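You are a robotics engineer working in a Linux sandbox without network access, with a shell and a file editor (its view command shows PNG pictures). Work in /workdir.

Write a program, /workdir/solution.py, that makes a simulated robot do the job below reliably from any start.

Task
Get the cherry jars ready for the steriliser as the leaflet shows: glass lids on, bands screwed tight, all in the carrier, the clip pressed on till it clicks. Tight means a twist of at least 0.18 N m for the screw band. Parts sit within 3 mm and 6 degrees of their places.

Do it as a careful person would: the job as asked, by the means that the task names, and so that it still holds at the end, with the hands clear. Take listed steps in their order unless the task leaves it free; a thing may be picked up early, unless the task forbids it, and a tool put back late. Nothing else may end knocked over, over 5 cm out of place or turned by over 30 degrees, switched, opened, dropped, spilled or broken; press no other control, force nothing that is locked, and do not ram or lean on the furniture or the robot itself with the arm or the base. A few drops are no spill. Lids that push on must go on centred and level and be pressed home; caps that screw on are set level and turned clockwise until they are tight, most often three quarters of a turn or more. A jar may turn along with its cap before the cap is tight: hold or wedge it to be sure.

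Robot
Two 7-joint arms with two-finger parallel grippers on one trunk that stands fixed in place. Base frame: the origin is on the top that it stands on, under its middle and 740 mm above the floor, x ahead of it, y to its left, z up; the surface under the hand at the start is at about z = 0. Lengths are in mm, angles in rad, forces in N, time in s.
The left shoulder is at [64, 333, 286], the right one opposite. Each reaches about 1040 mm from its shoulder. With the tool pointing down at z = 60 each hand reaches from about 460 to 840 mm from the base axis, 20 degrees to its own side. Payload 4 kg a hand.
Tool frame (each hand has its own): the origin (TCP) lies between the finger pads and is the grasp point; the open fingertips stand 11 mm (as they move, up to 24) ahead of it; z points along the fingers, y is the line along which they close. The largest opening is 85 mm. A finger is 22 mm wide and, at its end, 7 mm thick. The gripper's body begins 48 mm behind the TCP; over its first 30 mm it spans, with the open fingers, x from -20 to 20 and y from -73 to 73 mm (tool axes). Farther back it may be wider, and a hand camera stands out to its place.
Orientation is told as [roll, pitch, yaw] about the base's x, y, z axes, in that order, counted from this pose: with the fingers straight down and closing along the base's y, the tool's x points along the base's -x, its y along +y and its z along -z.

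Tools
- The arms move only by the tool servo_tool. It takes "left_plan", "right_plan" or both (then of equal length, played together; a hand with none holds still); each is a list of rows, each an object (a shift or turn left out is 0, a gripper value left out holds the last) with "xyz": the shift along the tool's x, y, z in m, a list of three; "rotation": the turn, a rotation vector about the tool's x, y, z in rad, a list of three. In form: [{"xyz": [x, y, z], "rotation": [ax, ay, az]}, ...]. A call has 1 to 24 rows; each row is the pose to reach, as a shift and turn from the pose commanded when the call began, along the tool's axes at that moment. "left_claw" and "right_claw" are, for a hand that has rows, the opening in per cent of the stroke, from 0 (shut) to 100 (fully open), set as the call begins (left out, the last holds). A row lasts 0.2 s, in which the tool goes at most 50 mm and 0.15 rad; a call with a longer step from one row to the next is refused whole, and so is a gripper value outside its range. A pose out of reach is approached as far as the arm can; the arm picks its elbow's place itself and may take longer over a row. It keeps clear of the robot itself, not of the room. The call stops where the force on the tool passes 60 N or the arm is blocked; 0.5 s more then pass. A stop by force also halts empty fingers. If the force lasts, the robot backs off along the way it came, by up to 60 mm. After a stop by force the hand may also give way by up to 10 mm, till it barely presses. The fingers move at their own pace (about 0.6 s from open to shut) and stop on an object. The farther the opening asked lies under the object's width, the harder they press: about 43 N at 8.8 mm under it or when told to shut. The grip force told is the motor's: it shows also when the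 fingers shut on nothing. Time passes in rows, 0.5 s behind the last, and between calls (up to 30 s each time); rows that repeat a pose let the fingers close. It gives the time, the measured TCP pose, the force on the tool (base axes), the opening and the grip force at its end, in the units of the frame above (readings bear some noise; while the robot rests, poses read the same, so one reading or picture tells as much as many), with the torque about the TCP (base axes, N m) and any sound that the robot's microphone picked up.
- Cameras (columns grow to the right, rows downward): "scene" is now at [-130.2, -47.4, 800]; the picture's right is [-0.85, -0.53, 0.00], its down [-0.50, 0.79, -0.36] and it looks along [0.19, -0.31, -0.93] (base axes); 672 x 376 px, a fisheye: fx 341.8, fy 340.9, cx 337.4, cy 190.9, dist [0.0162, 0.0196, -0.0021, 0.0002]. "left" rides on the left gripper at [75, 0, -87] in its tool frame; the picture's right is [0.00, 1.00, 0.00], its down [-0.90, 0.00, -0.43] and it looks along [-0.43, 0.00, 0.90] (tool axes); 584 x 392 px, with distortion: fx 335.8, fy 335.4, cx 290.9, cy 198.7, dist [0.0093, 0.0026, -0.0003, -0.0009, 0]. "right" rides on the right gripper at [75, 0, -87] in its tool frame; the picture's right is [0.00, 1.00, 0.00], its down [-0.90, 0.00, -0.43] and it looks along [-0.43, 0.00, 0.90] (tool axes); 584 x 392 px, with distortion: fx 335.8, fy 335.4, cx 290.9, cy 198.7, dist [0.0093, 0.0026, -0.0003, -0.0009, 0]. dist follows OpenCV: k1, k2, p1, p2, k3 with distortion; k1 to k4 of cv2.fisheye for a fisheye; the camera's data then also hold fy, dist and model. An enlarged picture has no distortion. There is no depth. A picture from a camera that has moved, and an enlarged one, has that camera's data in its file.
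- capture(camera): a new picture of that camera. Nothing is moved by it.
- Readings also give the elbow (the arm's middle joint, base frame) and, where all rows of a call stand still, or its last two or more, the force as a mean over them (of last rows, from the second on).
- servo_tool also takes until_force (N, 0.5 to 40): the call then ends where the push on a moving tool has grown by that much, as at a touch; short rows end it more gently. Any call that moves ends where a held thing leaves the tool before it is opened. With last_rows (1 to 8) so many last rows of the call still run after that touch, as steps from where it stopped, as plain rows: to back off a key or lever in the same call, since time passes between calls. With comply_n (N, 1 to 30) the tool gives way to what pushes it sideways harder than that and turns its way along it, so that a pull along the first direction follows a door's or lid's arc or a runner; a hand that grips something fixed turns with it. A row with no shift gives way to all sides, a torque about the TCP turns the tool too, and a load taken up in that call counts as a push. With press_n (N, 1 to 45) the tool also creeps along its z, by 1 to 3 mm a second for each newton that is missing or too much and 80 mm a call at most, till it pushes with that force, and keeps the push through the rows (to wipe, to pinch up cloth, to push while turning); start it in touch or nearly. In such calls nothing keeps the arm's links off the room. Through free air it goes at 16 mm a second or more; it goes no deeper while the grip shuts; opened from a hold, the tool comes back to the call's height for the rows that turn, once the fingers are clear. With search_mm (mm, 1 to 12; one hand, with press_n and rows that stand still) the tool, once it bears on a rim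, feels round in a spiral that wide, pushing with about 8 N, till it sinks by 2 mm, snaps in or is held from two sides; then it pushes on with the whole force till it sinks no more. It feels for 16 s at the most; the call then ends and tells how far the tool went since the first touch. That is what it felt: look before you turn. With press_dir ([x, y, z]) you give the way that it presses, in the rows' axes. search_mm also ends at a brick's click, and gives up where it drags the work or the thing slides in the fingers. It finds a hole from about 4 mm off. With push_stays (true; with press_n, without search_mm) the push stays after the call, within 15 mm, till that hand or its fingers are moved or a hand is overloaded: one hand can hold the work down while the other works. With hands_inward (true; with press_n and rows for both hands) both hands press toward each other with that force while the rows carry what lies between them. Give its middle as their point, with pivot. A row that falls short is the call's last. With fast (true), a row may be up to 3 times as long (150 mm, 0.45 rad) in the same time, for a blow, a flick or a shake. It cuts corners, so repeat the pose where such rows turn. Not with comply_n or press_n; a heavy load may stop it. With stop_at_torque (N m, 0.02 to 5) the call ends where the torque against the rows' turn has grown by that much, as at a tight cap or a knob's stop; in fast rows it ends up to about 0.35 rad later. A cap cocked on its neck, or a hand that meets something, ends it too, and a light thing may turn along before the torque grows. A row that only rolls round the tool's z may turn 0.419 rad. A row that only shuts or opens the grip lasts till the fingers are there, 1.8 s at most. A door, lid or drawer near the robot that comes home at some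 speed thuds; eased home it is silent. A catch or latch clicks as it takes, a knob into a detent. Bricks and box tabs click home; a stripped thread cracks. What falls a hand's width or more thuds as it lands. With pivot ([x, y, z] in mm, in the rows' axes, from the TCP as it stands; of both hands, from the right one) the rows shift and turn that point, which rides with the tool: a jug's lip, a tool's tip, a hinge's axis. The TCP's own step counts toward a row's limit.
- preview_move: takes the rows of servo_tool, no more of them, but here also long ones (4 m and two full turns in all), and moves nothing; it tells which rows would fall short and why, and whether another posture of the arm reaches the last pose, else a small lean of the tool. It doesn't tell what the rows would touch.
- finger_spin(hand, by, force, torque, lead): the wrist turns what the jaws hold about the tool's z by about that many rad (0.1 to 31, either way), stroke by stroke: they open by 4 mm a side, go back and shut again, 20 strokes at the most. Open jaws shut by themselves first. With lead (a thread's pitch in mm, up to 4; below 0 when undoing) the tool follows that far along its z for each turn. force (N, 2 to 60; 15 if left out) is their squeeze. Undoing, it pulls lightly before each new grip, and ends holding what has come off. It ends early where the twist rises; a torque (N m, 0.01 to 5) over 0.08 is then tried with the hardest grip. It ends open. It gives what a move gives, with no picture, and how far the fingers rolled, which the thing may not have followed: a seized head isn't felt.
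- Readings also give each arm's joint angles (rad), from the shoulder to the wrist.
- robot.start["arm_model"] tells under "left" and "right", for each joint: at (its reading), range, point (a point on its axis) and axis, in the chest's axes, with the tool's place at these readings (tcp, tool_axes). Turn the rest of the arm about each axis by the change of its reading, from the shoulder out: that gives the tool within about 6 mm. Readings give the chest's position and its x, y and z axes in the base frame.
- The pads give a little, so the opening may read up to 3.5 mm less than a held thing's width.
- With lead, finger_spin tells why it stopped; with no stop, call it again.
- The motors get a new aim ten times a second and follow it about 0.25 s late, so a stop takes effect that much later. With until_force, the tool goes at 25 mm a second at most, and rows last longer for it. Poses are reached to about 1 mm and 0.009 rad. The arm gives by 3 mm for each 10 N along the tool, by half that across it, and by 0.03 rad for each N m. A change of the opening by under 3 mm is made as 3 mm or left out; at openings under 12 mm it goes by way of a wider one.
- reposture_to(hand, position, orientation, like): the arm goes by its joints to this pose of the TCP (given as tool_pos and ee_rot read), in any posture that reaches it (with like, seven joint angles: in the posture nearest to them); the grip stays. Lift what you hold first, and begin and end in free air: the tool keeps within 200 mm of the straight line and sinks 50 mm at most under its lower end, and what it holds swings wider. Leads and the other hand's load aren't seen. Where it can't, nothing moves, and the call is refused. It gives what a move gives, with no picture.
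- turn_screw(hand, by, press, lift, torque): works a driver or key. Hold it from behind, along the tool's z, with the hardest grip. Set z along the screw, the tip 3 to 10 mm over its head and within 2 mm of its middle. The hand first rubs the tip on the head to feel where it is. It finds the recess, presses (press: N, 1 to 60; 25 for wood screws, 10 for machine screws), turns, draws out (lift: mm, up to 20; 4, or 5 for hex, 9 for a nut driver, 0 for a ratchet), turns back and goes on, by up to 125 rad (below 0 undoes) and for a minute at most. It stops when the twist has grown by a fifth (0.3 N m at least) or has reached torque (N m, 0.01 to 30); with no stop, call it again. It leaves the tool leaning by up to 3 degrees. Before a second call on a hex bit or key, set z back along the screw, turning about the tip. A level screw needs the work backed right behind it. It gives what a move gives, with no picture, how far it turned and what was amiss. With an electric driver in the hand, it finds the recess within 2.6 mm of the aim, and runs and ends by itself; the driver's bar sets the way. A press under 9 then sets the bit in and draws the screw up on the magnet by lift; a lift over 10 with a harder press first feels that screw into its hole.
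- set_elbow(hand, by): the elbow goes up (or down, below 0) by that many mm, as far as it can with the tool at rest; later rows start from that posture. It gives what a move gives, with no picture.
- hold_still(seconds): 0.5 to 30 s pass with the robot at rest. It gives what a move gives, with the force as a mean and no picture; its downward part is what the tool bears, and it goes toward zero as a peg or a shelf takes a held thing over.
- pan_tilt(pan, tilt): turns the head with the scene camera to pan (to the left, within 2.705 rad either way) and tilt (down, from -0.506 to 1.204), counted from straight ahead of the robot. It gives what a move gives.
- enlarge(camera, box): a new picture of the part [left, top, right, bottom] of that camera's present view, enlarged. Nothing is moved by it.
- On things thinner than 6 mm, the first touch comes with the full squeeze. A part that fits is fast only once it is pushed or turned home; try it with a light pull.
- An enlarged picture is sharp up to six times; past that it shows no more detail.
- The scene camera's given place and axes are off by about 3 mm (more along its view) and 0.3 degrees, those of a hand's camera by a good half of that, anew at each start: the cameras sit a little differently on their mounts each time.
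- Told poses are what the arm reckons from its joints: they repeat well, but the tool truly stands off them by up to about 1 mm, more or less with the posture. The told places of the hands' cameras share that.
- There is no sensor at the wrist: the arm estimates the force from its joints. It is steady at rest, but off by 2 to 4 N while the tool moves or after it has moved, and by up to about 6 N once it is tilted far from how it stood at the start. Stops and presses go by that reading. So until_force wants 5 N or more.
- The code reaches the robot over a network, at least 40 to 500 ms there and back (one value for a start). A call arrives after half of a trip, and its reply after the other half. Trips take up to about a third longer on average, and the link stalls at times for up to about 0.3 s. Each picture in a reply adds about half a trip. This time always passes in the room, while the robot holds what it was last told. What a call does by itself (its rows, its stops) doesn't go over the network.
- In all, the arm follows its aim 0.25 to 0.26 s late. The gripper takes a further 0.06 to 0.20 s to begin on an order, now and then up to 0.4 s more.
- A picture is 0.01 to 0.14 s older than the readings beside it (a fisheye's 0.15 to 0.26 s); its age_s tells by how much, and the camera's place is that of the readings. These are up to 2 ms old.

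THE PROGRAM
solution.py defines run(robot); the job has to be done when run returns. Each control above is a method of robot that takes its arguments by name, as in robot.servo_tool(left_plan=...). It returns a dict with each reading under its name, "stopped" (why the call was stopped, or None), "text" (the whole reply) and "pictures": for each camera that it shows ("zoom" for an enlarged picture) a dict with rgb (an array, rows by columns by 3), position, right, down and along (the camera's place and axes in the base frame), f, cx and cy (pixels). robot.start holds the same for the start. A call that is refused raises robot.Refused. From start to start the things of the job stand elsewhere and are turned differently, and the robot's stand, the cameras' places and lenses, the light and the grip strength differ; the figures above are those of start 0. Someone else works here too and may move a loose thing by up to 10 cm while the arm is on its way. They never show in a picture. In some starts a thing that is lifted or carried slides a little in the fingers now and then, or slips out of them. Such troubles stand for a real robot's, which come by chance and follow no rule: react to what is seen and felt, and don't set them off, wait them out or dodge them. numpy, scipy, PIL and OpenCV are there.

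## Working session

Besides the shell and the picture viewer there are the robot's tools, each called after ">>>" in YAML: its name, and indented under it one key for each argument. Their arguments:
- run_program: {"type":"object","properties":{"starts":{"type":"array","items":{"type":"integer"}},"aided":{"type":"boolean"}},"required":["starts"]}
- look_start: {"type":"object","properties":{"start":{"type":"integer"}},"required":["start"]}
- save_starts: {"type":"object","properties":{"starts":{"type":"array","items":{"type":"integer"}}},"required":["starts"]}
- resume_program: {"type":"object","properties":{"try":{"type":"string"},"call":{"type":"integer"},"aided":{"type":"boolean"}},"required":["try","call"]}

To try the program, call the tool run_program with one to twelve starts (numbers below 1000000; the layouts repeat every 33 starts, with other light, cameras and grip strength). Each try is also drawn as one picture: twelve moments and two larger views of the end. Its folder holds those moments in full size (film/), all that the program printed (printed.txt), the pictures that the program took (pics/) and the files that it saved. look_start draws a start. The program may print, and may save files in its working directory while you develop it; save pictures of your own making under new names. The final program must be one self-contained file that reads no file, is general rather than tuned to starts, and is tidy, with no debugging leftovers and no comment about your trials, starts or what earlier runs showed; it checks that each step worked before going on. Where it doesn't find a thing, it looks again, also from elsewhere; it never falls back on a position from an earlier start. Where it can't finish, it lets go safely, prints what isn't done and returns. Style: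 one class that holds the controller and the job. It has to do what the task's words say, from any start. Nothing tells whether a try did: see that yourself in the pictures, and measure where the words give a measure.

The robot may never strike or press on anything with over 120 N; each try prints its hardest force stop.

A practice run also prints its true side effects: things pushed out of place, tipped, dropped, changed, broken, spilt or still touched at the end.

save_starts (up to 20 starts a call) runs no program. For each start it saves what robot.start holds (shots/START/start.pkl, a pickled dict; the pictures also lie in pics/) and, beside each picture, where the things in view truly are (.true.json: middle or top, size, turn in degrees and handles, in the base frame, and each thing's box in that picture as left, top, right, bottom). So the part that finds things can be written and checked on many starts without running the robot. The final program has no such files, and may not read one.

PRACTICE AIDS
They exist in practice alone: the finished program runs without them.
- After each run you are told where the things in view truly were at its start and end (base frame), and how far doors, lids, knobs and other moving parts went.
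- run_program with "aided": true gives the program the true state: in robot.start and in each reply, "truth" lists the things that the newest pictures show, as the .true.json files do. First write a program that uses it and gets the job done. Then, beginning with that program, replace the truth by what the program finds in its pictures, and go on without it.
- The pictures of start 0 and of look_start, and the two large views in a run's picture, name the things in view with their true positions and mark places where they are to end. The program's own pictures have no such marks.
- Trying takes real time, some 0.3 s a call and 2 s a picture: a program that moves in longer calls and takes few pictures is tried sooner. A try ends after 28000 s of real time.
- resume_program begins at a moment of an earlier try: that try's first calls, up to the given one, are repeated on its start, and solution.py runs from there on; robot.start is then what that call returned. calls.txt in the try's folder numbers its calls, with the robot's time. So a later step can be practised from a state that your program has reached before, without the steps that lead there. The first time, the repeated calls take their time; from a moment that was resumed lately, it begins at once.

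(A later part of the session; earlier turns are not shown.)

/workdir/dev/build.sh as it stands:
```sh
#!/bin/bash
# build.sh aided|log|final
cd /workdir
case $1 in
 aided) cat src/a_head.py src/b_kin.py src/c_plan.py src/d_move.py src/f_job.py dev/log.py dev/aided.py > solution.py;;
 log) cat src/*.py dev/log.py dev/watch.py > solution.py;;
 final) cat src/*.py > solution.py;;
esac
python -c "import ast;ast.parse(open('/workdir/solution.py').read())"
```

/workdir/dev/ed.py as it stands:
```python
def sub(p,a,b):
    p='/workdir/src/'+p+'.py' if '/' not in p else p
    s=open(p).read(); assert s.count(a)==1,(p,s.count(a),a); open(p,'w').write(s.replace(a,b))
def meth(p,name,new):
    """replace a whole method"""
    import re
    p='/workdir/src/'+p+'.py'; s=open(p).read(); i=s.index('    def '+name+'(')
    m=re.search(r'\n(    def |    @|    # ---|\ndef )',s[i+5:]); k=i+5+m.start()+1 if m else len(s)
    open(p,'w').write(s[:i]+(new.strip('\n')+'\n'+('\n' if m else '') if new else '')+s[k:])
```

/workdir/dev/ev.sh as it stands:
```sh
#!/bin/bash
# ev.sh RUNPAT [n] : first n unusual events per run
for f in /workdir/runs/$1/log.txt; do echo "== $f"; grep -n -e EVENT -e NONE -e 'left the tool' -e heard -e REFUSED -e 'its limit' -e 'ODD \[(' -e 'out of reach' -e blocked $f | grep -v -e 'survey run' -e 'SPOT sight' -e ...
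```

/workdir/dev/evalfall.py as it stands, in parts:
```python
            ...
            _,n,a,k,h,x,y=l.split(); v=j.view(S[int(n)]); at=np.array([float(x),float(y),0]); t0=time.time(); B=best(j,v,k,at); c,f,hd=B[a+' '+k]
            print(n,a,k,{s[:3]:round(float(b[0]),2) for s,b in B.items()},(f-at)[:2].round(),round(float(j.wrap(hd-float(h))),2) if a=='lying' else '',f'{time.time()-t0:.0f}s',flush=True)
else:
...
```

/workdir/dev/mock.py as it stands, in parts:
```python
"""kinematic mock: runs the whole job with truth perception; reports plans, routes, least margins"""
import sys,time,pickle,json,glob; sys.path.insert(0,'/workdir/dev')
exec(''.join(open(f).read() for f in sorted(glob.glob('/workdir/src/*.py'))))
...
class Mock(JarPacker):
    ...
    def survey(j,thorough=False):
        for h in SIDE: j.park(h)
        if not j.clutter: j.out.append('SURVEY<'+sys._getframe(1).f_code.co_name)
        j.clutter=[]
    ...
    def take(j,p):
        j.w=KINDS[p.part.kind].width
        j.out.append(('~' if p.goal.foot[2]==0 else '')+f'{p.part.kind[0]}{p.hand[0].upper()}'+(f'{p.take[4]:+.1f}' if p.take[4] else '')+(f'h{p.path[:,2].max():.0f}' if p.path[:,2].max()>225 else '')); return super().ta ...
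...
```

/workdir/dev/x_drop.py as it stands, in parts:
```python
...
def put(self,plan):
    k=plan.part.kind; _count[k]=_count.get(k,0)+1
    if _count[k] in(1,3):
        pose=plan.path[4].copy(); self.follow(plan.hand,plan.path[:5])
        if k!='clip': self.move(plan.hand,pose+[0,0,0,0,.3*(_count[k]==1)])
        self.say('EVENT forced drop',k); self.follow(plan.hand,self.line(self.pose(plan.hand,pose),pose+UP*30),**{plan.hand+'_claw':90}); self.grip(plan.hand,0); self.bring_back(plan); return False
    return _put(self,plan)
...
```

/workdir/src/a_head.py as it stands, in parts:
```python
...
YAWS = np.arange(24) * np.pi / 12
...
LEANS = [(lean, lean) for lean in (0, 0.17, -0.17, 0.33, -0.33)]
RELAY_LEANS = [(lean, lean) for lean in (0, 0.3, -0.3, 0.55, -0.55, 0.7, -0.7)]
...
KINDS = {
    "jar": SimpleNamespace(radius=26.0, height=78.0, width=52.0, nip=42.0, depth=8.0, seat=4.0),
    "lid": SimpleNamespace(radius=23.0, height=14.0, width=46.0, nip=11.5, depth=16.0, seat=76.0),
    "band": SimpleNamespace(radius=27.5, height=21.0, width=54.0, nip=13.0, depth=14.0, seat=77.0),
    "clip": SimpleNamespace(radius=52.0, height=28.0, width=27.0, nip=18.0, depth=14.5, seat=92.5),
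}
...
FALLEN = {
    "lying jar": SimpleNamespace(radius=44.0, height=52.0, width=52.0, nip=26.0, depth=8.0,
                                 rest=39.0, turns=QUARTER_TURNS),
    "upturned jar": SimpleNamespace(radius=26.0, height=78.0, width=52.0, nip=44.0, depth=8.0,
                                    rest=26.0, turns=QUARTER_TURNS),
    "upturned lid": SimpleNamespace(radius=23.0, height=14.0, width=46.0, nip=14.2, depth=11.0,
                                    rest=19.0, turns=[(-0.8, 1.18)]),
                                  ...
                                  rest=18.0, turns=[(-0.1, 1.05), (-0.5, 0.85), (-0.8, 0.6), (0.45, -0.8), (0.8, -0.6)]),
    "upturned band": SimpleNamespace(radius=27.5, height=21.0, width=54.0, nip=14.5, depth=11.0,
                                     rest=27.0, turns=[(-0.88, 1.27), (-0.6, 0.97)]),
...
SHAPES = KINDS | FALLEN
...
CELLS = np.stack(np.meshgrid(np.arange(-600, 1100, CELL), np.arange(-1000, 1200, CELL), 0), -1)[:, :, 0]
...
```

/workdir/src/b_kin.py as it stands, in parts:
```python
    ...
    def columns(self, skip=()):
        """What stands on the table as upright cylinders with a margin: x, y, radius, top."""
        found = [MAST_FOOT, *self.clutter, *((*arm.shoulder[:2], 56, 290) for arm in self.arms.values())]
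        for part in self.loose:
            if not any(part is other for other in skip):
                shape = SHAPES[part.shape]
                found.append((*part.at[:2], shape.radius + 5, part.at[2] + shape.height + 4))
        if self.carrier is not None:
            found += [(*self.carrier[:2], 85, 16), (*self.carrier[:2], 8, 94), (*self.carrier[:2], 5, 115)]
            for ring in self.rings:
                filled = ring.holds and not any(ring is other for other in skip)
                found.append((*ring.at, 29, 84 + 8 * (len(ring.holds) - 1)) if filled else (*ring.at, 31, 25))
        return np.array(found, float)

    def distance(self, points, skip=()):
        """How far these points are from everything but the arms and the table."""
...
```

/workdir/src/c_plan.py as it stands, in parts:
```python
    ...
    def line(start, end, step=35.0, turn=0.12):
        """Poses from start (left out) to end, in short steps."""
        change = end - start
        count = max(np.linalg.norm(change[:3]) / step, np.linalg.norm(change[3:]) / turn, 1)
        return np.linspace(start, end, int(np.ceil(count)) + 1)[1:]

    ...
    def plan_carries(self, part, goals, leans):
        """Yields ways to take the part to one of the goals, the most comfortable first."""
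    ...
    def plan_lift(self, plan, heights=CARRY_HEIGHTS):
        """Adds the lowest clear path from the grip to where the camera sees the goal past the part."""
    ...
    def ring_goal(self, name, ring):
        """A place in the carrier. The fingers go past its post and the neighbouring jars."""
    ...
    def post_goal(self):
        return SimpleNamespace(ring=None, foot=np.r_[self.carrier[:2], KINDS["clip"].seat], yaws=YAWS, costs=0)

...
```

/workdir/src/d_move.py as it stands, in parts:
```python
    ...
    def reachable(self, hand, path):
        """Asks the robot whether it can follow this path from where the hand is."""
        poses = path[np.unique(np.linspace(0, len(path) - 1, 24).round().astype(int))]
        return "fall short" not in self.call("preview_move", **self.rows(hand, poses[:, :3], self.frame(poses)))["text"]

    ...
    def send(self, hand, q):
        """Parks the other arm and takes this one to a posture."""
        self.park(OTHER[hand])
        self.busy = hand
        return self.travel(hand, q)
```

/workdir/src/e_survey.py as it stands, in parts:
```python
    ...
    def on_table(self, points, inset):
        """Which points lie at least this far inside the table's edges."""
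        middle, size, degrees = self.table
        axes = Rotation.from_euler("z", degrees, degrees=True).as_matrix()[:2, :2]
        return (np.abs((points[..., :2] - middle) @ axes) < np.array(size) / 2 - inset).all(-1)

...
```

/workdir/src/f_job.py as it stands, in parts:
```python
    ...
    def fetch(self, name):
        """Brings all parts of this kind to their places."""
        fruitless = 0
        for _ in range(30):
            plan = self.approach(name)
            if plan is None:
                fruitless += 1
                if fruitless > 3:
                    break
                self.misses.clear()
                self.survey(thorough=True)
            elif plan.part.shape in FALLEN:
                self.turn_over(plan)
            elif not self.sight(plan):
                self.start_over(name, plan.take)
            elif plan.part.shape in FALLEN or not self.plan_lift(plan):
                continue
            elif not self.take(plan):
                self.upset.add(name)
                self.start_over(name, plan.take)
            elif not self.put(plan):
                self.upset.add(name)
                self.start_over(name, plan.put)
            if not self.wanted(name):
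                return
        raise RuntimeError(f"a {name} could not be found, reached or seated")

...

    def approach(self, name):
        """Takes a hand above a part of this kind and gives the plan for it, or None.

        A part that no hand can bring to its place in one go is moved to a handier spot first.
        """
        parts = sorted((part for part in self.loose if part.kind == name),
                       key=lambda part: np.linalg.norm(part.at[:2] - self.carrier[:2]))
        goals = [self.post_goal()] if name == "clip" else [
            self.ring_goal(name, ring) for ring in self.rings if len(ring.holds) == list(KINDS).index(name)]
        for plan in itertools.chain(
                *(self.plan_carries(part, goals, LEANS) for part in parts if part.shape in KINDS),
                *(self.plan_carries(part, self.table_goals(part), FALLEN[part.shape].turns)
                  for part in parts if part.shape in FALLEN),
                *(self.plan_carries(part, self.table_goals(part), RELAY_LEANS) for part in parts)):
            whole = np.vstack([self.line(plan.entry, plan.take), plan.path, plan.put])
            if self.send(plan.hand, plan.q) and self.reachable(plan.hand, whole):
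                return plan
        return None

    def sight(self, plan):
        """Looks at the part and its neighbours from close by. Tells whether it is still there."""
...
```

```bash
cd /workdir && python - <<'E'
import sys; sys.path.insert(0,'/workdir/dev')
from ed import *
sub('a_head','nip=26.0, depth=8.0,','nip=26.0, depth=13.5,')
meth('c_plan','table_goals','''
    def table_goals(self, part, farthest=660):
        """Free spots on the table near the part; unless they may be farther off, both hands reach them upright."""
        spots = CELLS[::2, ::2][self.on_table(CELLS[::2, ::2], 70)]
        room = self.distance(spots + [0, 0, 5], [part]) - SHAPES[part.shape].radius
        near, far = np.sort([np.hypot(*(spots - arm.shoulder)[:, :2].T) for arm in self.arms.values()], 0)
        good = (room > 12) & (near > 280) & (near < 660) & (far < farthest) & (np.hypot(*spots.T[:2]) > 140)
        cost = np.where(good, np.linalg.norm(spots - part.at, axis=1) / 10 - np.minimum(room, 45), np.inf)
        cost += np.maximum(800 - farthest - spots[:, 0], 0)
        goals = []
        while len(goals) < 4 and np.isfinite(cost.min()):
            spot = spots[cost.argmin()]
            goals.append(SimpleNamespace(ring=None, foot=spot, yaws=YAWS, costs=0))
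            cost[np.linalg.norm(spots - spot, axis=1) < 70] = np.inf
        return goals
''')
meth('c_plan','table_goals','''
    def table_goals(self, part, shared=True):
        """Free spots on the table near the part, either where both hands reach upright or where only one does."""
        spots = CELLS[::2, ::2][self.on_table(CELLS[::2, ::2], 70)]
        room = self.distance(spots + [0, 0, 5], [part]) - SHAPES[part.shape].radius
        near, far = np.sort([np.hypot(*(spots - arm.shoulder)[:, :2].T) for arm in self.arms.values()], 0)
        good = (room > 12) & (near > 280) & (near < 660) & (((far < 660) & (spots[:, 0] > 130)) == shared)
        cost = np.where(good, np.linalg.norm(spots - part.at, axis=1) / 10 - np.minimum(room, 45), np.inf)
        goals = []
        while len(goals) < 4 and np.isfinite(cost).any():
            spot = spots[cost.argmin()]
            goals.append(SimpleNamespace(ring=None, foot=spot, yaws=YAWS, costs=0))
            cost[np.linalg.norm(spots - spot, axis=1) < 70] = np.inf
        return goals

    def plan_fetches(self, name):
        """Yields ways to get on with the parts of this kind.

        Where none can go straight to its place, a fallen one is turned, one is moved to a handier
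        spot, or a part that lies in its way is.
        """
        parts = sorted((part for part in self.loose if part.kind == name),
                       key=lambda part: np.linalg.norm(part.at[:2] - self.carrier[:2]))
        goals = [self.post_goal()] if name == "clip" else [
            self.ring_goal(name, ring) for ring in self.rings if len(ring.holds) == list(KINDS).index(name)]
        for part in parts:
            if part.shape in KINDS:
                yield from self.plan_carries(part, goals, LEANS)
        for shared, part in itertools.product((True, False), parts):
            if part.shape in FALLEN:
                yield from self.plan_carries(part, self.table_goals(part, shared), FALLEN[part.shape].turns)
        neighbours = [other for other in self.loose if other.kind != name and any(
            np.linalg.norm(other.at - part.at) < SHAPES[other.shape].radius + SHAPES[part.shape].radius + 35
            for part in parts)]
        for part in parts + neighbours:
            yield from self.plan_carries(part, self.table_goals(part), RELAY_LEANS)
''')
meth('f_job','approach','''
    def approach(self, name):
        """Takes a hand above the next part to be moved and gives the plan for it, or None."""
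        for plan in self.plan_fetches(name):
            whole = np.vstack([self.line(plan.entry, plan.take), plan.path, plan.put])
            if self.send(plan.hand, plan.q) and self.reachable(plan.hand, whole):
                return plan
        return None
''')
sub('f_job','''            elif not self.sight(plan):
                self.start_over(name, plan.take)
            elif plan.part.shape in FALLEN or not self.plan_lift(plan):
                continue
            elif not self.take(plan):
                self.upset.add(name)
                self.start_over(name, plan.take)
            elif not self.put(plan):
                self.upset.add(name)
                self.start_over(name, plan.put)
''','''            elif not self.sight(plan):
                self.start_over(plan.part, plan.take, touched=False)
            elif plan.part.shape in FALLEN or not self.plan_lift(plan):
                continue
            elif not self.take(plan):
                self.start_over(plan.part, plan.take)
            elif not self.put(plan):
                self.start_over(plan.part, plan.put)
''')
meth('f_job','start_over','''
    def start_over(self, part, pose, touched=True):
        """Notes the pose that failed, and that such a part may have fallen over, and finds everything anew."""
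        self.misses.append((part.kind, pose))
        if touched:
            self.upset.add(part.kind)
        self.survey()
''')
sub('b_kin','''            if not any(part is other for other in skip):
                shape = SHAPES[part.shape]
                found.append((*part.at[:2], shape.radius + 5, part.at[2] + shape.height + 4))
''','''            if not any(part is other for other in skip):
                axis = np.array([np.cos(part.heading), np.sin(part.heading)])
                found += [(*(part.at[:2] + along * axis), KINDS[part.kind].radius + 5, SHAPES[part.shape].height + 4)
                          for along in ((-20, 0, 20) if part.shape == "lying jar" else (0,))]
''')
E
cat > dev/tfall.py <<'E'
"""feasibility of turn-over plans for random fallen parts that rolled against something"""
import sys; sys.path.insert(0,'/workdir/dev')
from mock import *
for s in map(int,sys.argv[1:]):
    out=[]; t0=time.time()
    for shape in('lying jar','lying jar','upturned lid','upturned band'):
        j=Mock(s%33,0); j.rng=np.random.default_rng(s*9+len(out)); j.clutter=[]; name=shape.split()[1]; done=list(KINDS)[:list(KINDS).index(name)]
        j.loose=[p for p in j.loose if p.kind not in done]
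        for r in j.rings: r.holds=list(done)
        p=[p for p in j.loose if p.kind==name][j.rng.integers(3)]; j.loose=[o for o in j.loose if o is p or o.kind!=name]; j.rings[0].holds+=[name]; j.rings[1].holds+=[name]
        p.shape=shape; p.heading=h=j.rng.uniform(0,7); tag=''; ax=np.array([np.cos(h),np.sin(h),0])
        for _ in range(j.rng.integers(10,70)):
            if j.distance(p.at+[0,0,5]+np.outer([-12,0,12] if name=='jar' else [0],ax),[p]).min()<KINDS[name].radius-3: tag='*'; break
            p.at=p.at+2*np.cross([0,0,1],ax)
        for k in range(5):
            plan=next(j.plan_fetches(name),None)
            if not plan: tag+=f'NONE{p.at[:2].round()}'; break
            if plan.take[4]!=plan.put[4]: tag+=f'{plan.hand[0]}{plan.take[4]:+.1f}'; break
            tag+='~' if plan.part is p else 'n'; plan.part.at=plan.goal.foot; plan.part.heading+=plan.put[3]-plan.take[3]
        out.append(shape[0]+name[0]+':'+tag)
    print(s,*out,f'{time.time()-t0:.0f}s',flush=True)
E
export OMP_NUM_THREADS=1; (timeout 560 python dev/tfall.py $(seq 0 2 32) > /tmp/a.txt 2>&1 & timeout 560 python dev/tfall.py $(seq 1 2 31) > /tmp/b.txt 2>&1; wait); sort -n /tmp/a.txt /tmp/b.txt
```

```text
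0 lj:r-0.5 lj:r+0.6 ul:r-0.8 ub:r-0.6 2s
1 lj:~r-0.2 lj:r-0.2 ul:l-0.8 ub:l-0.6 2s
2 lj:l-0.2 lj:r-0.2 ul:r-0.8 ub:l-0.6 2s
3 lj:~r-0.5 lj:l-0.5 ul:l-0.8 ub:l-0.6 3s
4 lj:l-0.8 lj:NONE[ -5. 165.] ul:l-0.8 ub:l-0.6 2s
5 lj:l-0.2 lj:NONE[134. 276.] ul:*l-0.8 ub:l-0.6 1s
6 lj:r-0.2 lj:NONE[ -7. 259.] ul:r-0.8 ub:l-0.6 1s
7 lj:l-0.8 lj:l-0.8 ul:r-0.8 ub:l-0.6 3s
8 lj:l-0.2 lj:l-0.5 ul:l-0.8 ub:l-0.6 1s
9 lj:r-0.5 lj:l-0.2 ul:r-0.8 ub:l-0.6 4s
10 lj:r-0.2 lj:l-0.5 ul:l-0.8 ub:l-0.6 2s
11 lj:*NONE[190. -55.] lj:*~l+0.6 ul:*r-0.8 ub:l-0.6 2s
12 lj:r-0.2 lj:l-0.2 ul:l-0.8 ub:r-0.6 3s
13 lj:~r-0.2 lj:~~~~~ ul:*l-0.8 ub:*r-0.6 8s
14 lj:l-0.2 lj:l+0.6 ul:r-0.8 ub:r-0.6 3s
15 lj:~l-0.2 lj:r+0.6 ul:r-0.8 ub:r-0.6 5s
16 lj:l-0.2 lj:r-0.2 ul:r-0.8 ub:*r-0.6 1s
17 lj:*nl-0.2 lj:l-0.2 ul:l-0.8 ub:l-0.6 4s
18 lj:r-0.2 lj:r-0.2 ul:l-0.8 ub:r-0.6 1s
19 lj:~~~~~ lj:NONE[-125.  333.] ul:r-0.8 ub:*r-0.6 6s
20 lj:*NONE[449. 144.] lj:l-0.2 ul:r-0.8 ub:*r-0.6 1s
21 lj:*NONE[144. 333.] lj:r+0.6 ul:*r-0.8 ub:l-0.6 3s
22 lj:l-0.2 lj:l-0.2 ul:~r-0.8 ub:l-0.6 11s
23 lj:r+0.6 lj:NONE[462. 181.] ul:r-0.8 ub:l-0.6 4s
24 lj:l-0.2 lj:~r-0.2 ul:l-0.8 ub:r-0.6 2s
25 lj:r+0.6 lj:r-0.5 ul:l-0.8 ub:l-0.6 3s
26 lj:~r-0.2 lj:l-0.2 ul:l-0.8 ub:l-0.6 2s
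27 lj:*~r+0.6 lj:l+0.6 ul:r-0.8 ub:r-0.6 3s
28 lj:*l-0.2 lj:r-0.2 ul:l-0.8 ub:r-0.6 2s
29 lj:r-0.2 lj:*r+0.6 ul:r-0.8 ub:l-0.6 2s
30 lj:l-0.2 lj:l-0.2 ul:l-0.8 ub:r-0.6 4s
31 lj:r+0.6 lj:l-0.2 ul:l-0.8 ub:l-0.6 5s
32 lj:r-0.2 lj:l-0.8 ul:l-0.8 ub:l-0.6 5s
```

```bash
cd /workdir && export OMP_NUM_THREADS=1; sed -e 's/^for s in map/RELAY_LEANS+=[(.9,.9),(-.9,-.9),(1.15,1.15)]\nfor s in map/' -e "s/plan.part.heading+=plan.put\[3\]-plan.take\[3\]/&; tag+=str((plan.part.at[:2].tolist(),round(plan.part.heading,1)))/" dev/tfall.py > /tmp/tf.py; python /tmp/tf.py 4 5 6 11 13 19 20 21 23 | sed 's/np.float64//g'
```

```text
4 lj:l-0.8 lj:NONE[ -5. 165.] ul:l-0.8 ub:l-0.6 2s
5 lj:l-0.2 lj:NONE[134. 276.] ul:*l-0.8 ub:l-0.6 1s
6 lj:r-0.2 lj:NONE[ -7. 259.] ul:r-0.8 ub:l-0.6 1s
11 lj:*NONE[190. -55.] lj:*~([200.0, 40.0], (4.2))l+0.6 ul:*r-0.8 ub:l-0.6 3s
13 lj:~([140.0, 60.0], (0.8))r-0.2 lj:~([140.0, 60.0], (3.4))~([140.0, 60.0], (3.4))~([140.0, 60.0], (3.4))~([140.0, 60.0], (3.4))~([140.0, 60.0], (3.4)) ul:*l-0.8 ub:*r-0.6 9s
19 lj:~([140.0, 0.0], (3.4))~([140.0, 0.0], (3.4))~([140.0, 0.0], (3.4))~([140.0, 0.0], (3.4))~([140.0, 0.0], (3.4)) lj:NONE[-125.  333.] ul:r-0.8 ub:*r-0.6 7s
20 lj:*NONE[449. 144.] lj:l-0.2 ul:r-0.8 ub:*r-0.6 1s
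21 lj:*NONE[144. 333.] lj:r+0.6 ul:*r-0.8 ub:l-0.6 2s
23 lj:r+0.6 lj:NONE[462. 181.] ul:r-0.8 ub:l-0.6 3s
```

```bash
cd /workdir && python - <<'E'
import sys; sys.path.insert(0,'/workdir/dev')
from ed import *
sub('c_plan','''        cost = np.where(good, np.linalg.norm(spots - part.at, axis=1) / 10 - np.minimum(room, 45), np.inf)
''','''        cost = np.where(good, np.linalg.norm(spots - part.at, axis=1) / 10 - np.minimum(room, 45), np.inf)
        if part.shape in FALLEN:
            cost -= np.minimum(self.distance(spots + [0, 0, 160], [part]), 160) / 4
''')
E
export OMP_NUM_THREADS=1; (timeout 560 python dev/tfall.py $(seq 0 2 32) > /tmp/a.txt 2>&1 & timeout 560 python dev/tfall.py $(seq 1 2 31) > /tmp/b.txt 2>&1; wait); sort -n /tmp/a.txt /tmp/b.txt | grep -e NONE -e '~~'; python dev/mock.py 4 27 28 19| cut -c1-150; bash dev/build.sh log; cp -r src bak/src_ctx7b
```

```text
4 lj:l-0.8 lj:NONE[ -5. 165.] ul:l-0.8 ub:l-0.6 1s
5 lj:l-0.2 lj:NONE[134. 276.] ul:*l-0.8 ub:l-0.6 1s
6 lj:r-0.2 lj:NONE[ -7. 259.] ul:r-0.8 ub:l-0.6 1s
11 lj:*NONE[190. -55.] lj:*~l-0.5 ul:*r-0.8 ub:l-0.6 3s
13 lj:~r-0.2 lj:~~~~~ ul:*~r-0.8 ub:*r-0.6 9s
19 lj:~~~~~ lj:NONE[-125.  333.] ul:r-0.8 ub:*l-0.6 6s
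20 lj:*NONE[449. 144.] lj:l-0.2 ul:r-0.8 ub:*r-0.6 2s
21 lj:*NONE[144. 333.] lj:r+0.6 ul:*l-0.8 ub:l-0.6 2s
23 lj:r+0.6 lj:NONE[462. 181.] ul:r-0.8 ub:l-0.6 4s
4 jR-0.2 jR-0.2 ~jL-0.6h280 jL lL lR+0.2 lR-0.3 bR bL bR Tr:105/3- Tr:105/14- Tl:0/7 cL | 813s cpu12
27 jL jL+0.2 jL+0.3h281 lL+0.2 lR-0.3 ~lR lL-0.2 bL bR-0.3 bL+0.3 Tl:50/4 Tl:105/18- noroute noroute noroute noroute noroute noroute Tl:105/11- cL | 9
28 jL jL jL lL lL lL-0.3 bL+0.2 bR ~bR-0.6 bL noroute noroute noroute noroute noroute noroute noroute noroute noroute noroute noroute noroute Tl:160/2
19 jR noroute jR+0.2 jL-0.3h281 lL+0.2 lL+0.3 lL-0.3 bR bR bR-0.2 Tr:105/13- Tr:[129, -156, 260]/19- Tr:[176, -223, 260]/19- cR | 794s cpu18
```

>>> run_program:
  starts: [165,167,168,169,171,172,173,174,175,176,177,184]
  aided: true

```text
start 165: the program ran to its end; ended at 926 s after 427 calls; force stops 0; side effects: none; picture: runs/035_start165/film.png
truly, at the start (base frame, mm): jar carrier middle [276.0, -173.0, 57.0], turned -55.0 degrees; cherry jar middle [10.0, -183.0, 39.0], turned 40.0 degrees; glass lid middle [509.0, -452.0, 7.0], turned -80.0 degrees; cherry jar middle [109.0, -4.0, 39.0], turned 32.0 degrees; glass lid middle [395.0, -307.0, 7.0], turned -29.0 degrees; cherry jar middle [225.0, 58.0, 39.0], turned 151.0 degrees; glass lid middle [218.0, -323.0, 7.0], turned 31.0 degrees; screw band middle [354.0, -29.0, 11.0], turned 47.0 degrees; screw band middle [298.0, -547.0, 11.0], turned -103.0 degrees; screw band middle [659.0, -303.0, 11.0], turned 34.0 degrees; spring clip middle [523.0, -275.0, 14.0], turned -46.0 degrees; jar leaflet middle [512.0, 67.0, 133.0], turned -44.0 degrees
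truly, at the end (base frame, mm): jar carrier middle [276.0, -174.0, 57.0], turned -55.0 degrees; cherry jar middle [281.0, -223.0, 43.0], turned 74.0 degrees; glass lid middle [232.0, -156.0, 83.0], turned -98.0 degrees; cherry jar middle [317.0, -146.0, 43.0], turned -47.0 degrees; glass lid middle [280.0, -222.0, 83.0], turned -85.0 degrees; cherry jar middle [233.0, -155.0, 43.0], turned 57.0 degrees; glass lid middle [317.0, -147.0, 83.0], turned -34.0 degrees; screw band middle [317.0, -146.0, 81.0], turned 122.0 degrees; screw band middle [281.0, -223.0, 81.0], turned 38.0 degrees; screw band middle [233.0, -155.0, 81.0], turned 154.0 degrees; spring clip middle [276.0, -174.0, 107.0], turned -16.0 degrees; jar leaflet middle [512.0, 67.0, 133.0], turned -44.0 degrees

start 167: the program ran to its end; ended at 816 s after 436 calls; force stops 0; side effects: none; picture: runs/035_start167/film.png
truly, at the start (base frame, mm): jar carrier middle [334.0, -130.0, 57.0], turned -83.0 degrees; cherry jar middle [376.0, 27.0, 39.0], turned -101.0 degrees; glass lid middle [78.0, -227.0, 7.0], turned 88.0 degrees; cherry jar middle [286.0, 101.0, 39.0], turned 44.0 degrees; glass lid middle [358.0, -525.0, 7.0], turned 162.0 degrees; cherry jar middle [169.0, -14.0, 39.0], turned -126.0 degrees; glass lid middle [258.0, -519.0, 7.0], turned 169.0 degrees; screw band middle [115.0, -126.0, 11.0], turned 13.0 degrees; screw band middle [165.0, -429.0, 11.0], turned 29.0 degrees; screw band middle [181.0, -285.0, 11.0], turned -159.0 degrees; spring clip middle [335.0, -416.0, 14.0], turned -97.0 degrees; jar leaflet middle [632.0, -194.0, 133.0], turned -98.0 degrees
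truly, at the end (base frame, mm): jar carrier middle [335.0, -130.0, 57.0], turned -83.0 degrees; cherry jar middle [384.0, -125.0, 43.0], turned 174.0 degrees; glass lid middle [316.0, -174.0, 83.0], turned -1.0 degrees; cherry jar middle [315.0, -174.0, 43.0], turned -68.0 degrees; glass lid middle [384.0, -125.0, 83.0], turned 154.0 degrees; cherry jar middle [308.0, -93.0, 43.0], turned 137.0 degrees; glass lid middle [308.0, -93.0, 83.0], turned 146.0 degrees; screw band middle [308.0, -93.0, 81.0], turned 100.0 degrees; screw band middle [384.0, -125.0, 81.0], turned 70.0 degrees; screw band middle [315.0, -174.0, 81.0], turned -78.0 degrees; spring clip middle [335.0, -130.0, 107.0], turned -48.0 degrees; jar leaflet middle [632.0, -194.0, 133.0], turned -98.0 degrees

start 168: the program ran to its end; ended at 2133 s after 873 calls; force stops 0; side effects: none; picture: runs/035_start168/film.png
truly, at the start (base frame, mm): jar carrier middle [352.0, 43.0, 57.0], turned -102.0 degrees; cherry jar middle [223.0, 223.0, 39.0], turned 12.0 degrees; glass lid middle [218.0, -115.0, 7.0], turned 26.0 degrees; cherry jar middle [241.0, 363.0, 39.0], turned -112.0 degrees; glass lid middle [370.0, -296.0, 7.0], turned 26.0 degrees; cherry jar middle [421.0, 238.0, 39.0], turned 104.0 degrees; glass lid middle [259.0, -303.0, 7.0], turned 57.0 degrees; screw band middle [330.0, 234.0, 11.0], turned 40.0 degrees; screw band middle [78.0, -164.0, 11.0], turned 106.0 degrees; screw band middle [497.0, -299.0, 11.0], turned -99.0 degrees; spring clip middle [457.0, -150.0, 14.0], turned -108.0 degrees; jar leaflet middle [624.0, 98.0, 133.0], turned -81.0 degrees
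truly, at the end (base frame, mm): jar carrier middle [352.0, 43.0, 57.0], turned -102.0 degrees; cherry jar middle [401.0, 33.0, 43.0], turned -12.0 degrees; glass lid middle [321.0, 8.0, 83.0], turned 41.0 degrees; cherry jar middle [319.0, 8.0, 43.0], turned -156.0 degrees; glass lid middle [401.0, 34.0, 83.0], turned 75.0 degrees; cherry jar middle [338.0, 88.0, 43.0], turned 94.0 degrees; glass lid middle [337.0, 88.0, 83.0], turned 90.0 degrees; screw band middle [338.0, 88.0, 88.0], turned 11.0 degrees; screw band middle [319.0, 8.0, 88.0], turned 139.0 degrees; screw band middle [371.0, 38.0, 113.0], turned -157.0 degrees; spring clip middle [457.0, -150.0, 14.0], turned -108.0 degrees; jar leaflet middle [624.0, 98.0, 133.0], turned -81.0 degrees
Not finished: a band could not be found, reached or seated. Left to do: 1 band(s) to put in place, 1 clip(s) to put in place, 3 band(s) to tighten, the clip to press on.

start 169: the program ran to its end; ended at 932 s after 457 calls; force stops 0; side effects: none; picture: runs/035_start169/film.png
truly, at the start (base frame, mm): jar carrier middle [115.0, 117.0, 57.0], turned -64.0 degrees; cherry jar middle [-109.0, 173.0, 39.0], turned -74.0 degrees; glass lid middle [79.0, -161.0, 7.0], turned -126.0 degrees; cherry jar middle [-25.0, 420.0, 39.0], turned -113.0 degrees; glass lid middle [230.0, -149.0, 7.0], turned -144.0 degrees; cherry jar middle [4.0, 222.0, 39.0], turned 64.0 degrees; glass lid middle [233.0, -248.0, 7.0], turned 140.0 degrees; screw band middle [301.0, -198.0, 11.0], turned 62.0 degrees; screw band middle [231.0, 221.0, 11.0], turned 153.0 degrees; screw band middle [395.0, -140.0, 11.0], turned 106.0 degrees; spring clip middle [337.0, -6.0, 14.0], turned 81.0 degrees; jar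 leaflet middle [394.0, 273.0, 133.0], turned -56.0 degrees
truly, at the end (base frame, mm): jar carrier middle [115.0, 117.0, 57.0], turned -64.0 degrees; cherry jar middle [159.0, 138.0, 43.0], turned -177.0 degrees; glass lid middle [112.0, 70.0, 83.0], turned 170.0 degrees; cherry jar middle [112.0, 70.0, 43.0], turned -12.0 degrees; glass lid middle [159.0, 138.0, 83.0], turned 145.0 degrees; cherry jar middle [75.0, 145.0, 43.0], turned -80.0 degrees; glass lid middle [74.0, 145.0, 83.0], turned 175.0 degrees; screw band middle [112.0, 70.0, 81.0], turned 147.0 degrees; screw band middle [159.0, 138.0, 81.0], turned -123.0 degrees; screw band middle [75.0, 145.0, 81.0], turned -110.0 degrees; spring clip middle [115.0, 117.0, 107.0], turned 111.0 degrees; jar leaflet middle [394.0, 273.0, 133.0], turned -56.0 degrees

start 171: the program ran to its end; ended at 782 s after 425 calls; force stops 0; side effects: none; picture: runs/035_start171/film.png
truly, at the start (base frame, mm): jar carrier middle [218.0, 27.0, 57.0], turned 61.0 degrees; cherry jar middle [66.0, 220.0, 39.0], turned -161.0 degrees; glass lid middle [453.0, -219.0, 7.0], turned -40.0 degrees; cherry jar middle [-45.0, -129.0, 39.0], turned 1.0 degrees; glass lid middle [254.0, -366.0, 7.0], turned -114.0 degrees; cherry jar middle [-29.0, 143.0, 39.0], turned 86.0 degrees; glass lid middle [535.0, -245.0, 7.0], turned -94.0 degrees; screw band middle [383.0, -165.0, 11.0], turned 42.0 degrees; screw band middle [156.0, -280.0, 11.0], turned 158.0 degrees; screw band middle [573.0, -123.0, 11.0], turned 126.0 degrees; spring clip middle [451.0, -31.0, 14.0], turned -37.0 degrees; jar leaflet middle [384.0, 213.0, 133.0], turned -30.0 degrees
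truly, at the end (base frame, mm): jar carrier middle [218.0, 27.0, 57.0], turned 61.0 degrees; cherry jar middle [220.0, -21.0, 43.0], turned 65.0 degrees; glass lid middle [177.0, 50.0, 83.0], turned -144.0 degrees; cherry jar middle [177.0, 49.0, 43.0], turned -88.0 degrees; glass lid middle [220.0, -21.0, 83.0], turned 172.0 degrees; cherry jar middle [259.0, 51.0, 43.0], turned -52.0 degrees; glass lid middle [259.0, 51.0, 83.0], turned -141.0 degrees; screw band middle [220.0, -21.0, 81.0], turned 153.0 degrees; screw band middle [259.0, 51.0, 81.0], turned -121.0 degrees; screw band middle [177.0, 49.0, 81.0], turned 179.0 degrees; spring clip middle [218.0, 27.0, 107.0], turned -53.0 degrees; jar leaflet middle [384.0, 213.0, 133.0], turned -30.0 degrees

start 172: the program ran to its end; ended at 1115 s after 559 calls; force stops 0; side effects: none; picture: runs/035_start172/film.png
truly, at the start (base frame, mm): jar carrier middle [111.0, 138.0, 57.0], turned -57.0 degrees; cherry jar middle [-106.0, 175.0, 39.0], turned 47.0 degrees; glass lid middle [218.0, -29.0, 7.0], turned 108.0 degrees; cherry jar middle [-110.0, 400.0, 39.0], turned -87.0 degrees; glass lid middle [429.0, -94.0, 7.0], turned 83.0 degrees; cherry jar middle [-50.0, 239.0, 39.0], turned 136.0 degrees; glass lid middle [202.0, -139.0, 7.0], turned -3.0 degrees; screw band middle [86.0, -106.0, 11.0], turned 114.0 degrees; screw band middle [256.0, 188.0, 11.0], turned 18.0 degrees; screw band middle [156.0, -218.0, 11.0], turned 115.0 degrees; spring clip middle [326.0, 40.0, 14.0], turned -13.0 degrees; jar leaflet middle [350.0, 331.0, 133.0], turned -50.0 degrees
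truly, at the end (base frame, mm): jar carrier middle [112.0, 139.0, 57.0], turned -57.0 degrees; cherry jar middle [152.0, 166.0, 43.0], turned -26.0 degrees; glass lid middle [69.0, 163.0, 83.0], turned 119.0 degrees; cherry jar middle [115.0, 91.0, 43.0], turned -27.0 degrees; glass lid middle [152.0, 167.0, 83.0], turned 57.0 degrees; cherry jar middle [68.0, 162.0, 43.0], turned 7.0 degrees; glass lid middle [116.0, 91.0, 83.0], turned -89.0 degrees; screw band middle [115.0, 91.0, 81.0], turned -172.0 degrees; screw band middle [152.0, 166.0, 81.0], turned 96.0 degrees; screw band middle [68.0, 162.0, 81.0], turned 170.0 degrees; spring clip middle [112.0, 139.0, 107.0], turned 19.0 degrees; jar leaflet middle [350.0, 331.0, 133.0], turned -50.0 degrees

start 173: the program ran to its end; ended at 847 s after 435 calls; force stops 0; side effects: none; picture: runs/035_start173/film.png
truly, at the start (base frame, mm): jar carrier middle [307.0, 75.0, 57.0], turned -83.0 degrees; cherry jar middle [227.0, 398.0, 39.0], turned 97.0 degrees; glass lid middle [313.0, -237.0, 7.0], turned -91.0 degrees; cherry jar middle [308.0, 318.0, 39.0], turned -142.0 degrees; glass lid middle [257.0, -156.0, 7.0], turned 170.0 degrees; cherry jar middle [454.0, 375.0, 39.0], turned -97.0 degrees; glass lid middle [383.0, -54.0, 7.0], turned 138.0 degrees; screw band middle [450.0, 165.0, 11.0], turned -22.0 degrees; screw band middle [180.0, -180.0, 11.0], turned 3.0 degrees; screw band middle [470.0, -248.0, 11.0], turned 125.0 degrees; spring clip middle [499.0, -61.0, 14.0], turned -79.0 degrees; jar leaflet middle [637.0, 131.0, 133.0], turned -79.0 degrees
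truly, at the end (base frame, mm): jar carrier middle [307.0, 76.0, 57.0], turned -83.0 degrees; cherry jar middle [288.0, 32.0, 43.0], turned -26.0 degrees; glass lid middle [288.0, 31.0, 83.0], turned -171.0 degrees; cherry jar middle [279.0, 115.0, 43.0], turned 122.0 degrees; glass lid middle [354.0, 82.0, 83.0], turned 102.0 degrees; cherry jar middle [354.0, 81.0, 43.0], turned 134.0 degrees; glass lid middle [279.0, 115.0, 83.0], turned 41.0 degrees; screw band middle [354.0, 81.0, 81.0], turned 41.0 degrees; screw band middle [288.0, 32.0, 81.0], turned 108.0 degrees; screw band middle [279.0, 115.0, 81.0], turned -111.0 degrees; spring clip middle [307.0, 76.0, 107.0], turned -76.0 degrees; jar leaflet middle [637.0, 131.0, 133.0], turned -79.0 degrees

start 174: the program ran to its end; ended at 816 s after 434 calls; force stops 0; side effects: none; picture: runs/035_start174/film.png
truly, at the start (base frame, mm): jar carrier middle [372.0, -29.0, 57.0], turned -94.0 degrees; cherry jar middle [242.0, 132.0, 39.0], turned -108.0 degrees; glass lid middle [205.0, -48.0, 7.0], turned 134.0 degrees; cherry jar middle [367.0, 245.0, 39.0], turned 6.0 degrees; glass lid middle [237.0, -383.0, 7.0], turned -89.0 degrees; cherry jar middle [445.0, 127.0, 39.0], turned 174.0 degrees; glass lid middle [227.0, -171.0, 7.0], turned 67.0 degrees; screw band middle [144.0, -154.0, 11.0], turned -154.0 degrees; screw band middle [262.0, -267.0, 11.0], turned -84.0 degrees; screw band middle [437.0, -392.0, 11.0], turned -45.0 degrees; spring clip middle [404.0, -237.0, 14.0], turned -101.0 degrees; jar leaflet middle [633.0, -60.0, 133.0], turned -97.0 degrees
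truly, at the end (base frame, mm): jar carrier middle [373.0, -29.0, 57.0], turned -94.0 degrees; cherry jar middle [422.0, -33.0, 43.0], turned 133.0 degrees; glass lid middle [347.0, -68.0, 83.0], turned 27.0 degrees; cherry jar middle [347.0, -68.0, 43.0], turned -113.0 degrees; glass lid middle [352.0, 14.0, 83.0], turned -148.0 degrees; cherry jar middle [353.0, 13.0, 43.0], turned 85.0 degrees; glass lid middle [422.0, -33.0, 83.0], turned 6.0 degrees; screw band middle [347.0, -68.0, 81.0], turned -46.0 degrees; screw band middle [422.0, -33.0, 81.0], turned 24.0 degrees; screw band middle [353.0, 13.0, 81.0], turned 93.0 degrees; spring clip middle [373.0, -29.0, 107.0], turned -71.0 degrees; jar leaflet middle [633.0, -60.0, 133.0], turned -97.0 degrees; knurled nut middle [296.0, 609.0, 6.0], turned -97.0 degrees

start 175: the program ran to its end; ended at 882 s after 432 calls; force stops 0; side effects: none; picture: runs/035_start175/film.png
truly, at the start (base frame, mm): jar carrier middle [262.0, 90.0, 57.0], turned -89.0 degrees; cherry jar middle [350.0, 248.0, 39.0], turned -8.0 degrees; glass lid middle [198.0, -71.0, 7.0], turned -104.0 degrees; cherry jar middle [171.0, 355.0, 39.0], turned 65.0 degrees; glass lid middle [172.0, -151.0, 7.0], turned 9.0 degrees; cherry jar middle [429.0, 349.0, 39.0], turned -36.0 degrees; glass lid middle [276.0, -181.0, 7.0], turned 4.0 degrees; screw band middle [416.0, 168.0, 11.0], turned 176.0 degrees; screw band middle [449.0, -204.0, 11.0], turned 153.0 degrees; screw band middle [364.0, -221.0, 11.0], turned -2.0 degrees; spring clip middle [377.0, -78.0, 14.0], turned -84.0 degrees; jar leaflet middle [621.0, 64.0, 133.0], turned -90.0 degrees
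truly, at the end (base frame, mm): jar carrier middle [262.0, 91.0, 57.0], turned -90.0 degrees; cherry jar middle [310.0, 90.0, 43.0], turned -96.0 degrees; glass lid middle [238.0, 50.0, 83.0], turned -83.0 degrees; cherry jar middle [238.0, 50.0, 43.0], turned -6.0 degrees; glass lid middle [309.0, 90.0, 83.0], turned -50.0 degrees; cherry jar middle [239.0, 133.0, 43.0], turned -35.0 degrees; glass lid middle [239.0, 134.0, 83.0], turned 19.0 degrees; screw band middle [310.0, 90.0, 81.0], turned -115.0 degrees; screw band middle [239.0, 133.0, 81.0], turned -34.0 degrees; screw band middle [238.0, 50.0, 81.0], turned -175.0 degrees; spring clip middle [262.0, 91.0, 107.0], turned -84.0 degrees; jar leaflet middle [621.0, 64.0, 133.0], turned -90.0 degrees

start 176: the program ran to its end; ended at 991 s after 474 calls; force stops 0; side effects: none; picture: runs/035_start176/film.png
truly, at the start (base frame, mm): jar carrier middle [274.0, -120.0, 57.0], turned -41.0 degrees; cherry jar middle [90.0, -137.0, 39.0], turned 128.0 degrees; glass lid middle [330.0, -284.0, 7.0], turned -142.0 degrees; cherry jar middle [215.0, 177.0, 39.0], turned 61.0 degrees; glass lid middle [448.0, -544.0, 7.0], turned 52.0 degrees; cherry jar middle [133.0, -1.0, 39.0], turned 79.0 degrees; glass lid middle [616.0, -354.0, 7.0], turned 23.0 degrees; screw band middle [344.0, 23.0, 11.0], turned 143.0 degrees; screw band middle [283.0, -426.0, 11.0], turned 157.0 degrees; screw band middle [623.0, -198.0, 11.0], turned 157.0 degrees; spring clip middle [510.0, -149.0, 14.0], turned -41.0 degrees; jar leaflet middle [515.0, 91.0, 133.0], turned -41.0 degrees
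truly, at the end (base frame, mm): jar carrier middle [274.0, -121.0, 57.0], turned -41.0 degrees; cherry jar middle [227.0, -112.0, 43.0], turned 47.0 degrees; glass lid middle [290.0, -167.0, 83.0], turned 135.0 degrees; cherry jar middle [290.0, -167.0, 43.0], turned -68.0 degrees; glass lid middle [226.0, -112.0, 83.0], turned 31.0 degrees; cherry jar middle [305.0, -85.0, 43.0], turned 23.0 degrees; glass lid middle [305.0, -85.0, 83.0], turned -3.0 degrees; screw band middle [305.0, -85.0, 81.0], turned -145.0 degrees; screw band middle [290.0, -167.0, 81.0], turned -28.0 degrees; screw band middle [227.0, -112.0, 81.0], turned -84.0 degrees; spring clip middle [274.0, -121.0, 107.0], turned -56.0 degrees; jar leaflet middle [515.0, 91.0, 133.0], turned -41.0 degrees

start 177: the program ran to its end; ended at 842 s after 443 calls; force stops 0; side effects: none; picture: runs/035_start177/film.png
truly, at the start (base frame, mm): jar carrier middle [351.0, -53.0, 57.0], turned -86.0 degrees; cherry jar middle [160.0, 104.0, 39.0], turned -57.0 degrees; glass lid middle [170.0, -66.0, 7.0], turned -100.0 degrees; cherry jar middle [395.0, 110.0, 39.0], turned -20.0 degrees; glass lid middle [320.0, -318.0, 7.0], turned 174.0 degrees; cherry jar middle [274.0, 95.0, 39.0], turned -174.0 degrees; glass lid middle [149.0, -360.0, 7.0], turned -161.0 degrees; screw band middle [258.0, -448.0, 11.0], turned 0.0 degrees; screw band middle [194.0, -276.0, 11.0], turned -80.0 degrees; screw band middle [516.0, -401.0, 11.0], turned -118.0 degrees; spring clip middle [416.0, -233.0, 14.0], turned -86.0 degrees; jar leaflet middle [630.0, -73.0, 133.0], turned -90.0 degrees
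truly, at the end (base frame, mm): jar carrier middle [351.0, -53.0, 57.0], turned -86.0 degrees; cherry jar middle [330.0, -96.0, 43.0], turned 171.0 degrees; glass lid middle [329.0, -96.0, 83.0], turned 138.0 degrees; cherry jar middle [399.0, -50.0, 43.0], turned -121.0 degrees; glass lid middle [323.0, -15.0, 83.0], turned 173.0 degrees; cherry jar middle [324.0, -14.0, 43.0], turned 98.0 degrees; glass lid middle [400.0, -49.0, 83.0], turned 100.0 degrees; screw band middle [324.0, -14.0, 81.0], turned -146.0 degrees; screw band middle [330.0, -96.0, 81.0], turned 6.0 degrees; screw band middle [399.0, -50.0, 81.0], turned 9.0 degrees; spring clip middle [351.0, -53.0, 107.0], turned -53.0 degrees; jar leaflet middle [630.0, -73.0, 133.0], turned -90.0 degrees; knurled nut middle [213.0, 565.0, 6.0], turned -90.0 degrees; domed lid middle [353.0, 575.0, 18.0], turned -90.0 degrees

start 184: the program ran to its end; ended at 583 s after 249 calls; force stops 0; side effects: none; picture: runs/035_start184/film.png
truly, at the start (base frame, mm): jar carrier middle [148.0, 176.0, 57.0], turned 125.0 degrees; cherry jar middle [130.0, -20.0, 39.0], turned 120.0 degrees; glass lid middle [165.0, -155.0, 7.0], turned 40.0 degrees; cherry jar middle [-118.0, 294.0, 39.0], turned -154.0 degrees; glass lid middle [86.0, -164.0, 7.0], turned 128.0 degrees; cherry jar middle [-89.0, 391.0, 39.0], turned 133.0 degrees; glass lid middle [149.0, -275.0, 7.0], turned 152.0 degrees; screw band middle [307.0, -141.0, 11.0], turned 3.0 degrees; screw band middle [264.0, 21.0, 11.0], turned -118.0 degrees; screw band middle [286.0, -259.0, 11.0], turned -73.0 degrees; spring clip middle [409.0, -74.0, 14.0], turned -79.0 degrees; jar leaflet middle [356.0, 243.0, 133.0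], turned -58.0 degrees
truly, at the end (base frame, mm): jar carrier middle [148.0, 176.0, 57.0], turned 125.0 degrees; cherry jar middle [191.0, 157.0, 43.0], turned 126.0 degrees; glass lid middle [165.0, -155.0, 7.0], turned 40.0 degrees; cherry jar middle [109.0, 148.0, 43.0], turned -123.0 degrees; glass lid middle [86.0, -164.0, 7.0], turned 128.0 degrees; cherry jar middle [-89.0, 391.0, 39.0], turned 133.0 degrees; glass lid middle [149.0, -275.0, 7.0], turned 152.0 degrees; screw band middle [307.0, -141.0, 11.0], turned 3.0 degrees; screw band middle [264.0, 21.0, 11.0], turned -118.0 degrees; screw band middle [286.0, -259.0, 11.0], turned -73.0 degrees; spring clip middle [409.0, -74.0, 14.0], turned -79.0 degrees; scrap dish middle [-180.0, 510.0, 11.0], turned -58.0 degrees; crank middle [-265.0, 476.0, 17.0], turned -58.0 degrees; knurled nut middle [-308.0, 584.0, 6.0], turned -58.0 degrees
Not finished: a jar could not be found, reached or seated. Left to do: 1 jar(s) to put in place, 3 lid(s) to put in place, 3 band(s) to put in place, 1 clip(s) to put in place, 3 band(s) to tighten, the clip to press on.
```

```bash
cd /workdir; bash dev/ev.sh '035_*' 14 170
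```

```text
== /workdir/runs/035_start165/log.txt
544:424 921s press_clip R 5 {'press_n': 35, 'press_dir': [-0.0020000026666549334, -0.0, 0.9999979999926667]} [276.1, -174.2, 144.6] [0.002, 0.0, -1.309] F [-3.5, -3.2, 35
== /workdir/runs/035_start167/log.txt
561:433 812s press_clip R 5 {'press_n': 35, 'press_dir': [-0.002000002666654934, -0.0, 0.9999979999926667]} [335.7, -131.7, 144.9] [0.0, -0.002, -0.26] F [-6.3, -3.3, 35.
== /workdir/runs/035_start168/log.txt
33:EVENT fail take jar 
288:SPOT confirm band NONE con 0.41 col 0.68 moved [-9.0, 3.3] true ([-7.2, 1.5, -0.5], 49, -65.0)
291:SPOT confirm band NONE con 0.44 col 0.69 moved [-8.7, 3.6] true ([-7.5, 1.1, -0.5], 49, -65.0)
293:EVENT fail confirm 
299:EVENT fail put band 
374:ODD [('band', [371.0, 38.0, 113.0], -157.0, 148)]
381:EVENT fail sight band 
456:ODD [('band', [371.0, 38.0, 113.0], -157.0, 148)]
530:ODD [('band', [371.0, 38.0, 113.0], -157.0, 148)]
537:EVENT fail sight band 
612:ODD [('band', [371.0, 38.0, 113.0], -157.0, 148)]
619:EVENT fail sight band 
694:ODD [('band', [371.0, 38.0, 113.0], -157.0, 148)]
768:ODD [('band', [371.0, 38.0, 113.0], -157.0, 148)]
== /workdir/runs/035_start169/log.txt
588:454 928s press_clip R 5 {'press_n': 45, 'press_dir': [0.0020000026666549334, 0.0, 0.9999979999926667]} [113.6, 116.5, 144.8] [-0.002, 0.002, -1.571] F [-2.8, -12.2, 4
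== /workdir/runs/035_start171/log.txt
547:422 778s press_clip L 5 {'press_n': 45, 'press_dir': [-0.0010000018333343413, -0.0, 0.9999994999980416]} [219.2, 26.2, 145.0] [0.0, 0.0, -0.523] F [-4.6, 10.0, 46.1] 
== /workdir/runs/035_start172/log.txt
174:126 287s put<fetch R 10 {} [191.2, 4.8, 167.8] [0.002, 0.002, -1.738] F [1.8, 1.7, 1.7] Tz 0.01 -0.04 w 0.0 q3 -0.093 ['heard: thud', 'stopped in row 6 (right hand): 
176:EVENT fail put lid 
192:ODD [('lid', [259.0, 1.0, 7.0], 93.0, 180)]
198:EVENT fallen upturned lid [259.   0.   0.] 0.0 true ([-0.3, 1.0, 0.0], 180, 93.0)
702:556 1112s press_clip R 5 {'press_n': 45, 'press_dir': [-0.002000002666654933, 0.0, 0.9999979999926667]} [111.4, 139.7, 144.9] [-0.004, 0.002, 2.88] F [0.5, -12.7, 45.
== /workdir/runs/035_start173/log.txt
556:432 844s press_clip L 5 {'press_n': 35, 'press_dir': [-0.0019999986666669333, -0.0, 0.9999980000006666]} [306.9, 75.0, 144.9] [0.002, -0.002, -1.311] F [-5.6, 6.2, 34
== /workdir/runs/035_start174/log.txt
553:431 813s press_clip R 5 {'press_n': 35, 'press_dir': [-0.003999989333341868, 0.0, 0.9999920000106667]} [372.5, -28.1, 144.9] [-0.003, 0.002, 2.091] F [-7.2, -6.2, 34.
== /workdir/runs/035_start175/log.txt
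558:429 878s press_clip L 5 {'press_n': 45, 'press_dir': [-0.0, -0.0, 1.0]} [261.9, 90.7, 145.0] [-0.004, 0.0, 1.307] F [-7.4, 6.7, 44.9] Tz -0.07 -0.14 w 0.0 q3 0.009 ['
== /workdir/runs/035_start176/log.txt
193:EVENT fail take band 
598:471 986s press_clip L 5 {'press_n': 35, 'press_dir': [-0.0020000076666586834, 0.0, 0.9999979999826666]} [273.8, -120.2, 144.4] [0.003, 0.0, -2.618] F [-5.2, 9.2, 34.1
== /workdir/runs/035_start177/log.txt
561:440 838s press_clip R 5 {'press_n': 45, 'press_dir': [0.002000002666654933, -0.0, 0.9999979999926667]} [351.1, -54.2, 145.1] [0.002, -0.004, -0.262] F [-9.6, -10.0, 4
== /workdir/runs/035_start184/log.txt
53:37 swing<travel<send<approach<fetch reposture_to REFUSED it found no way there; nothing moved
55:39 swing<travel<send<approach<fetch reposture_to REFUSED it found no way there; nothing moved
57:41 swing<travel<send<approach<fetch reposture_to REFUSED it found no way there; nothing moved
132:EVENT fail sight jar 
206:EVENT fail sight jar 
282:EVENT fail sight jar 
```

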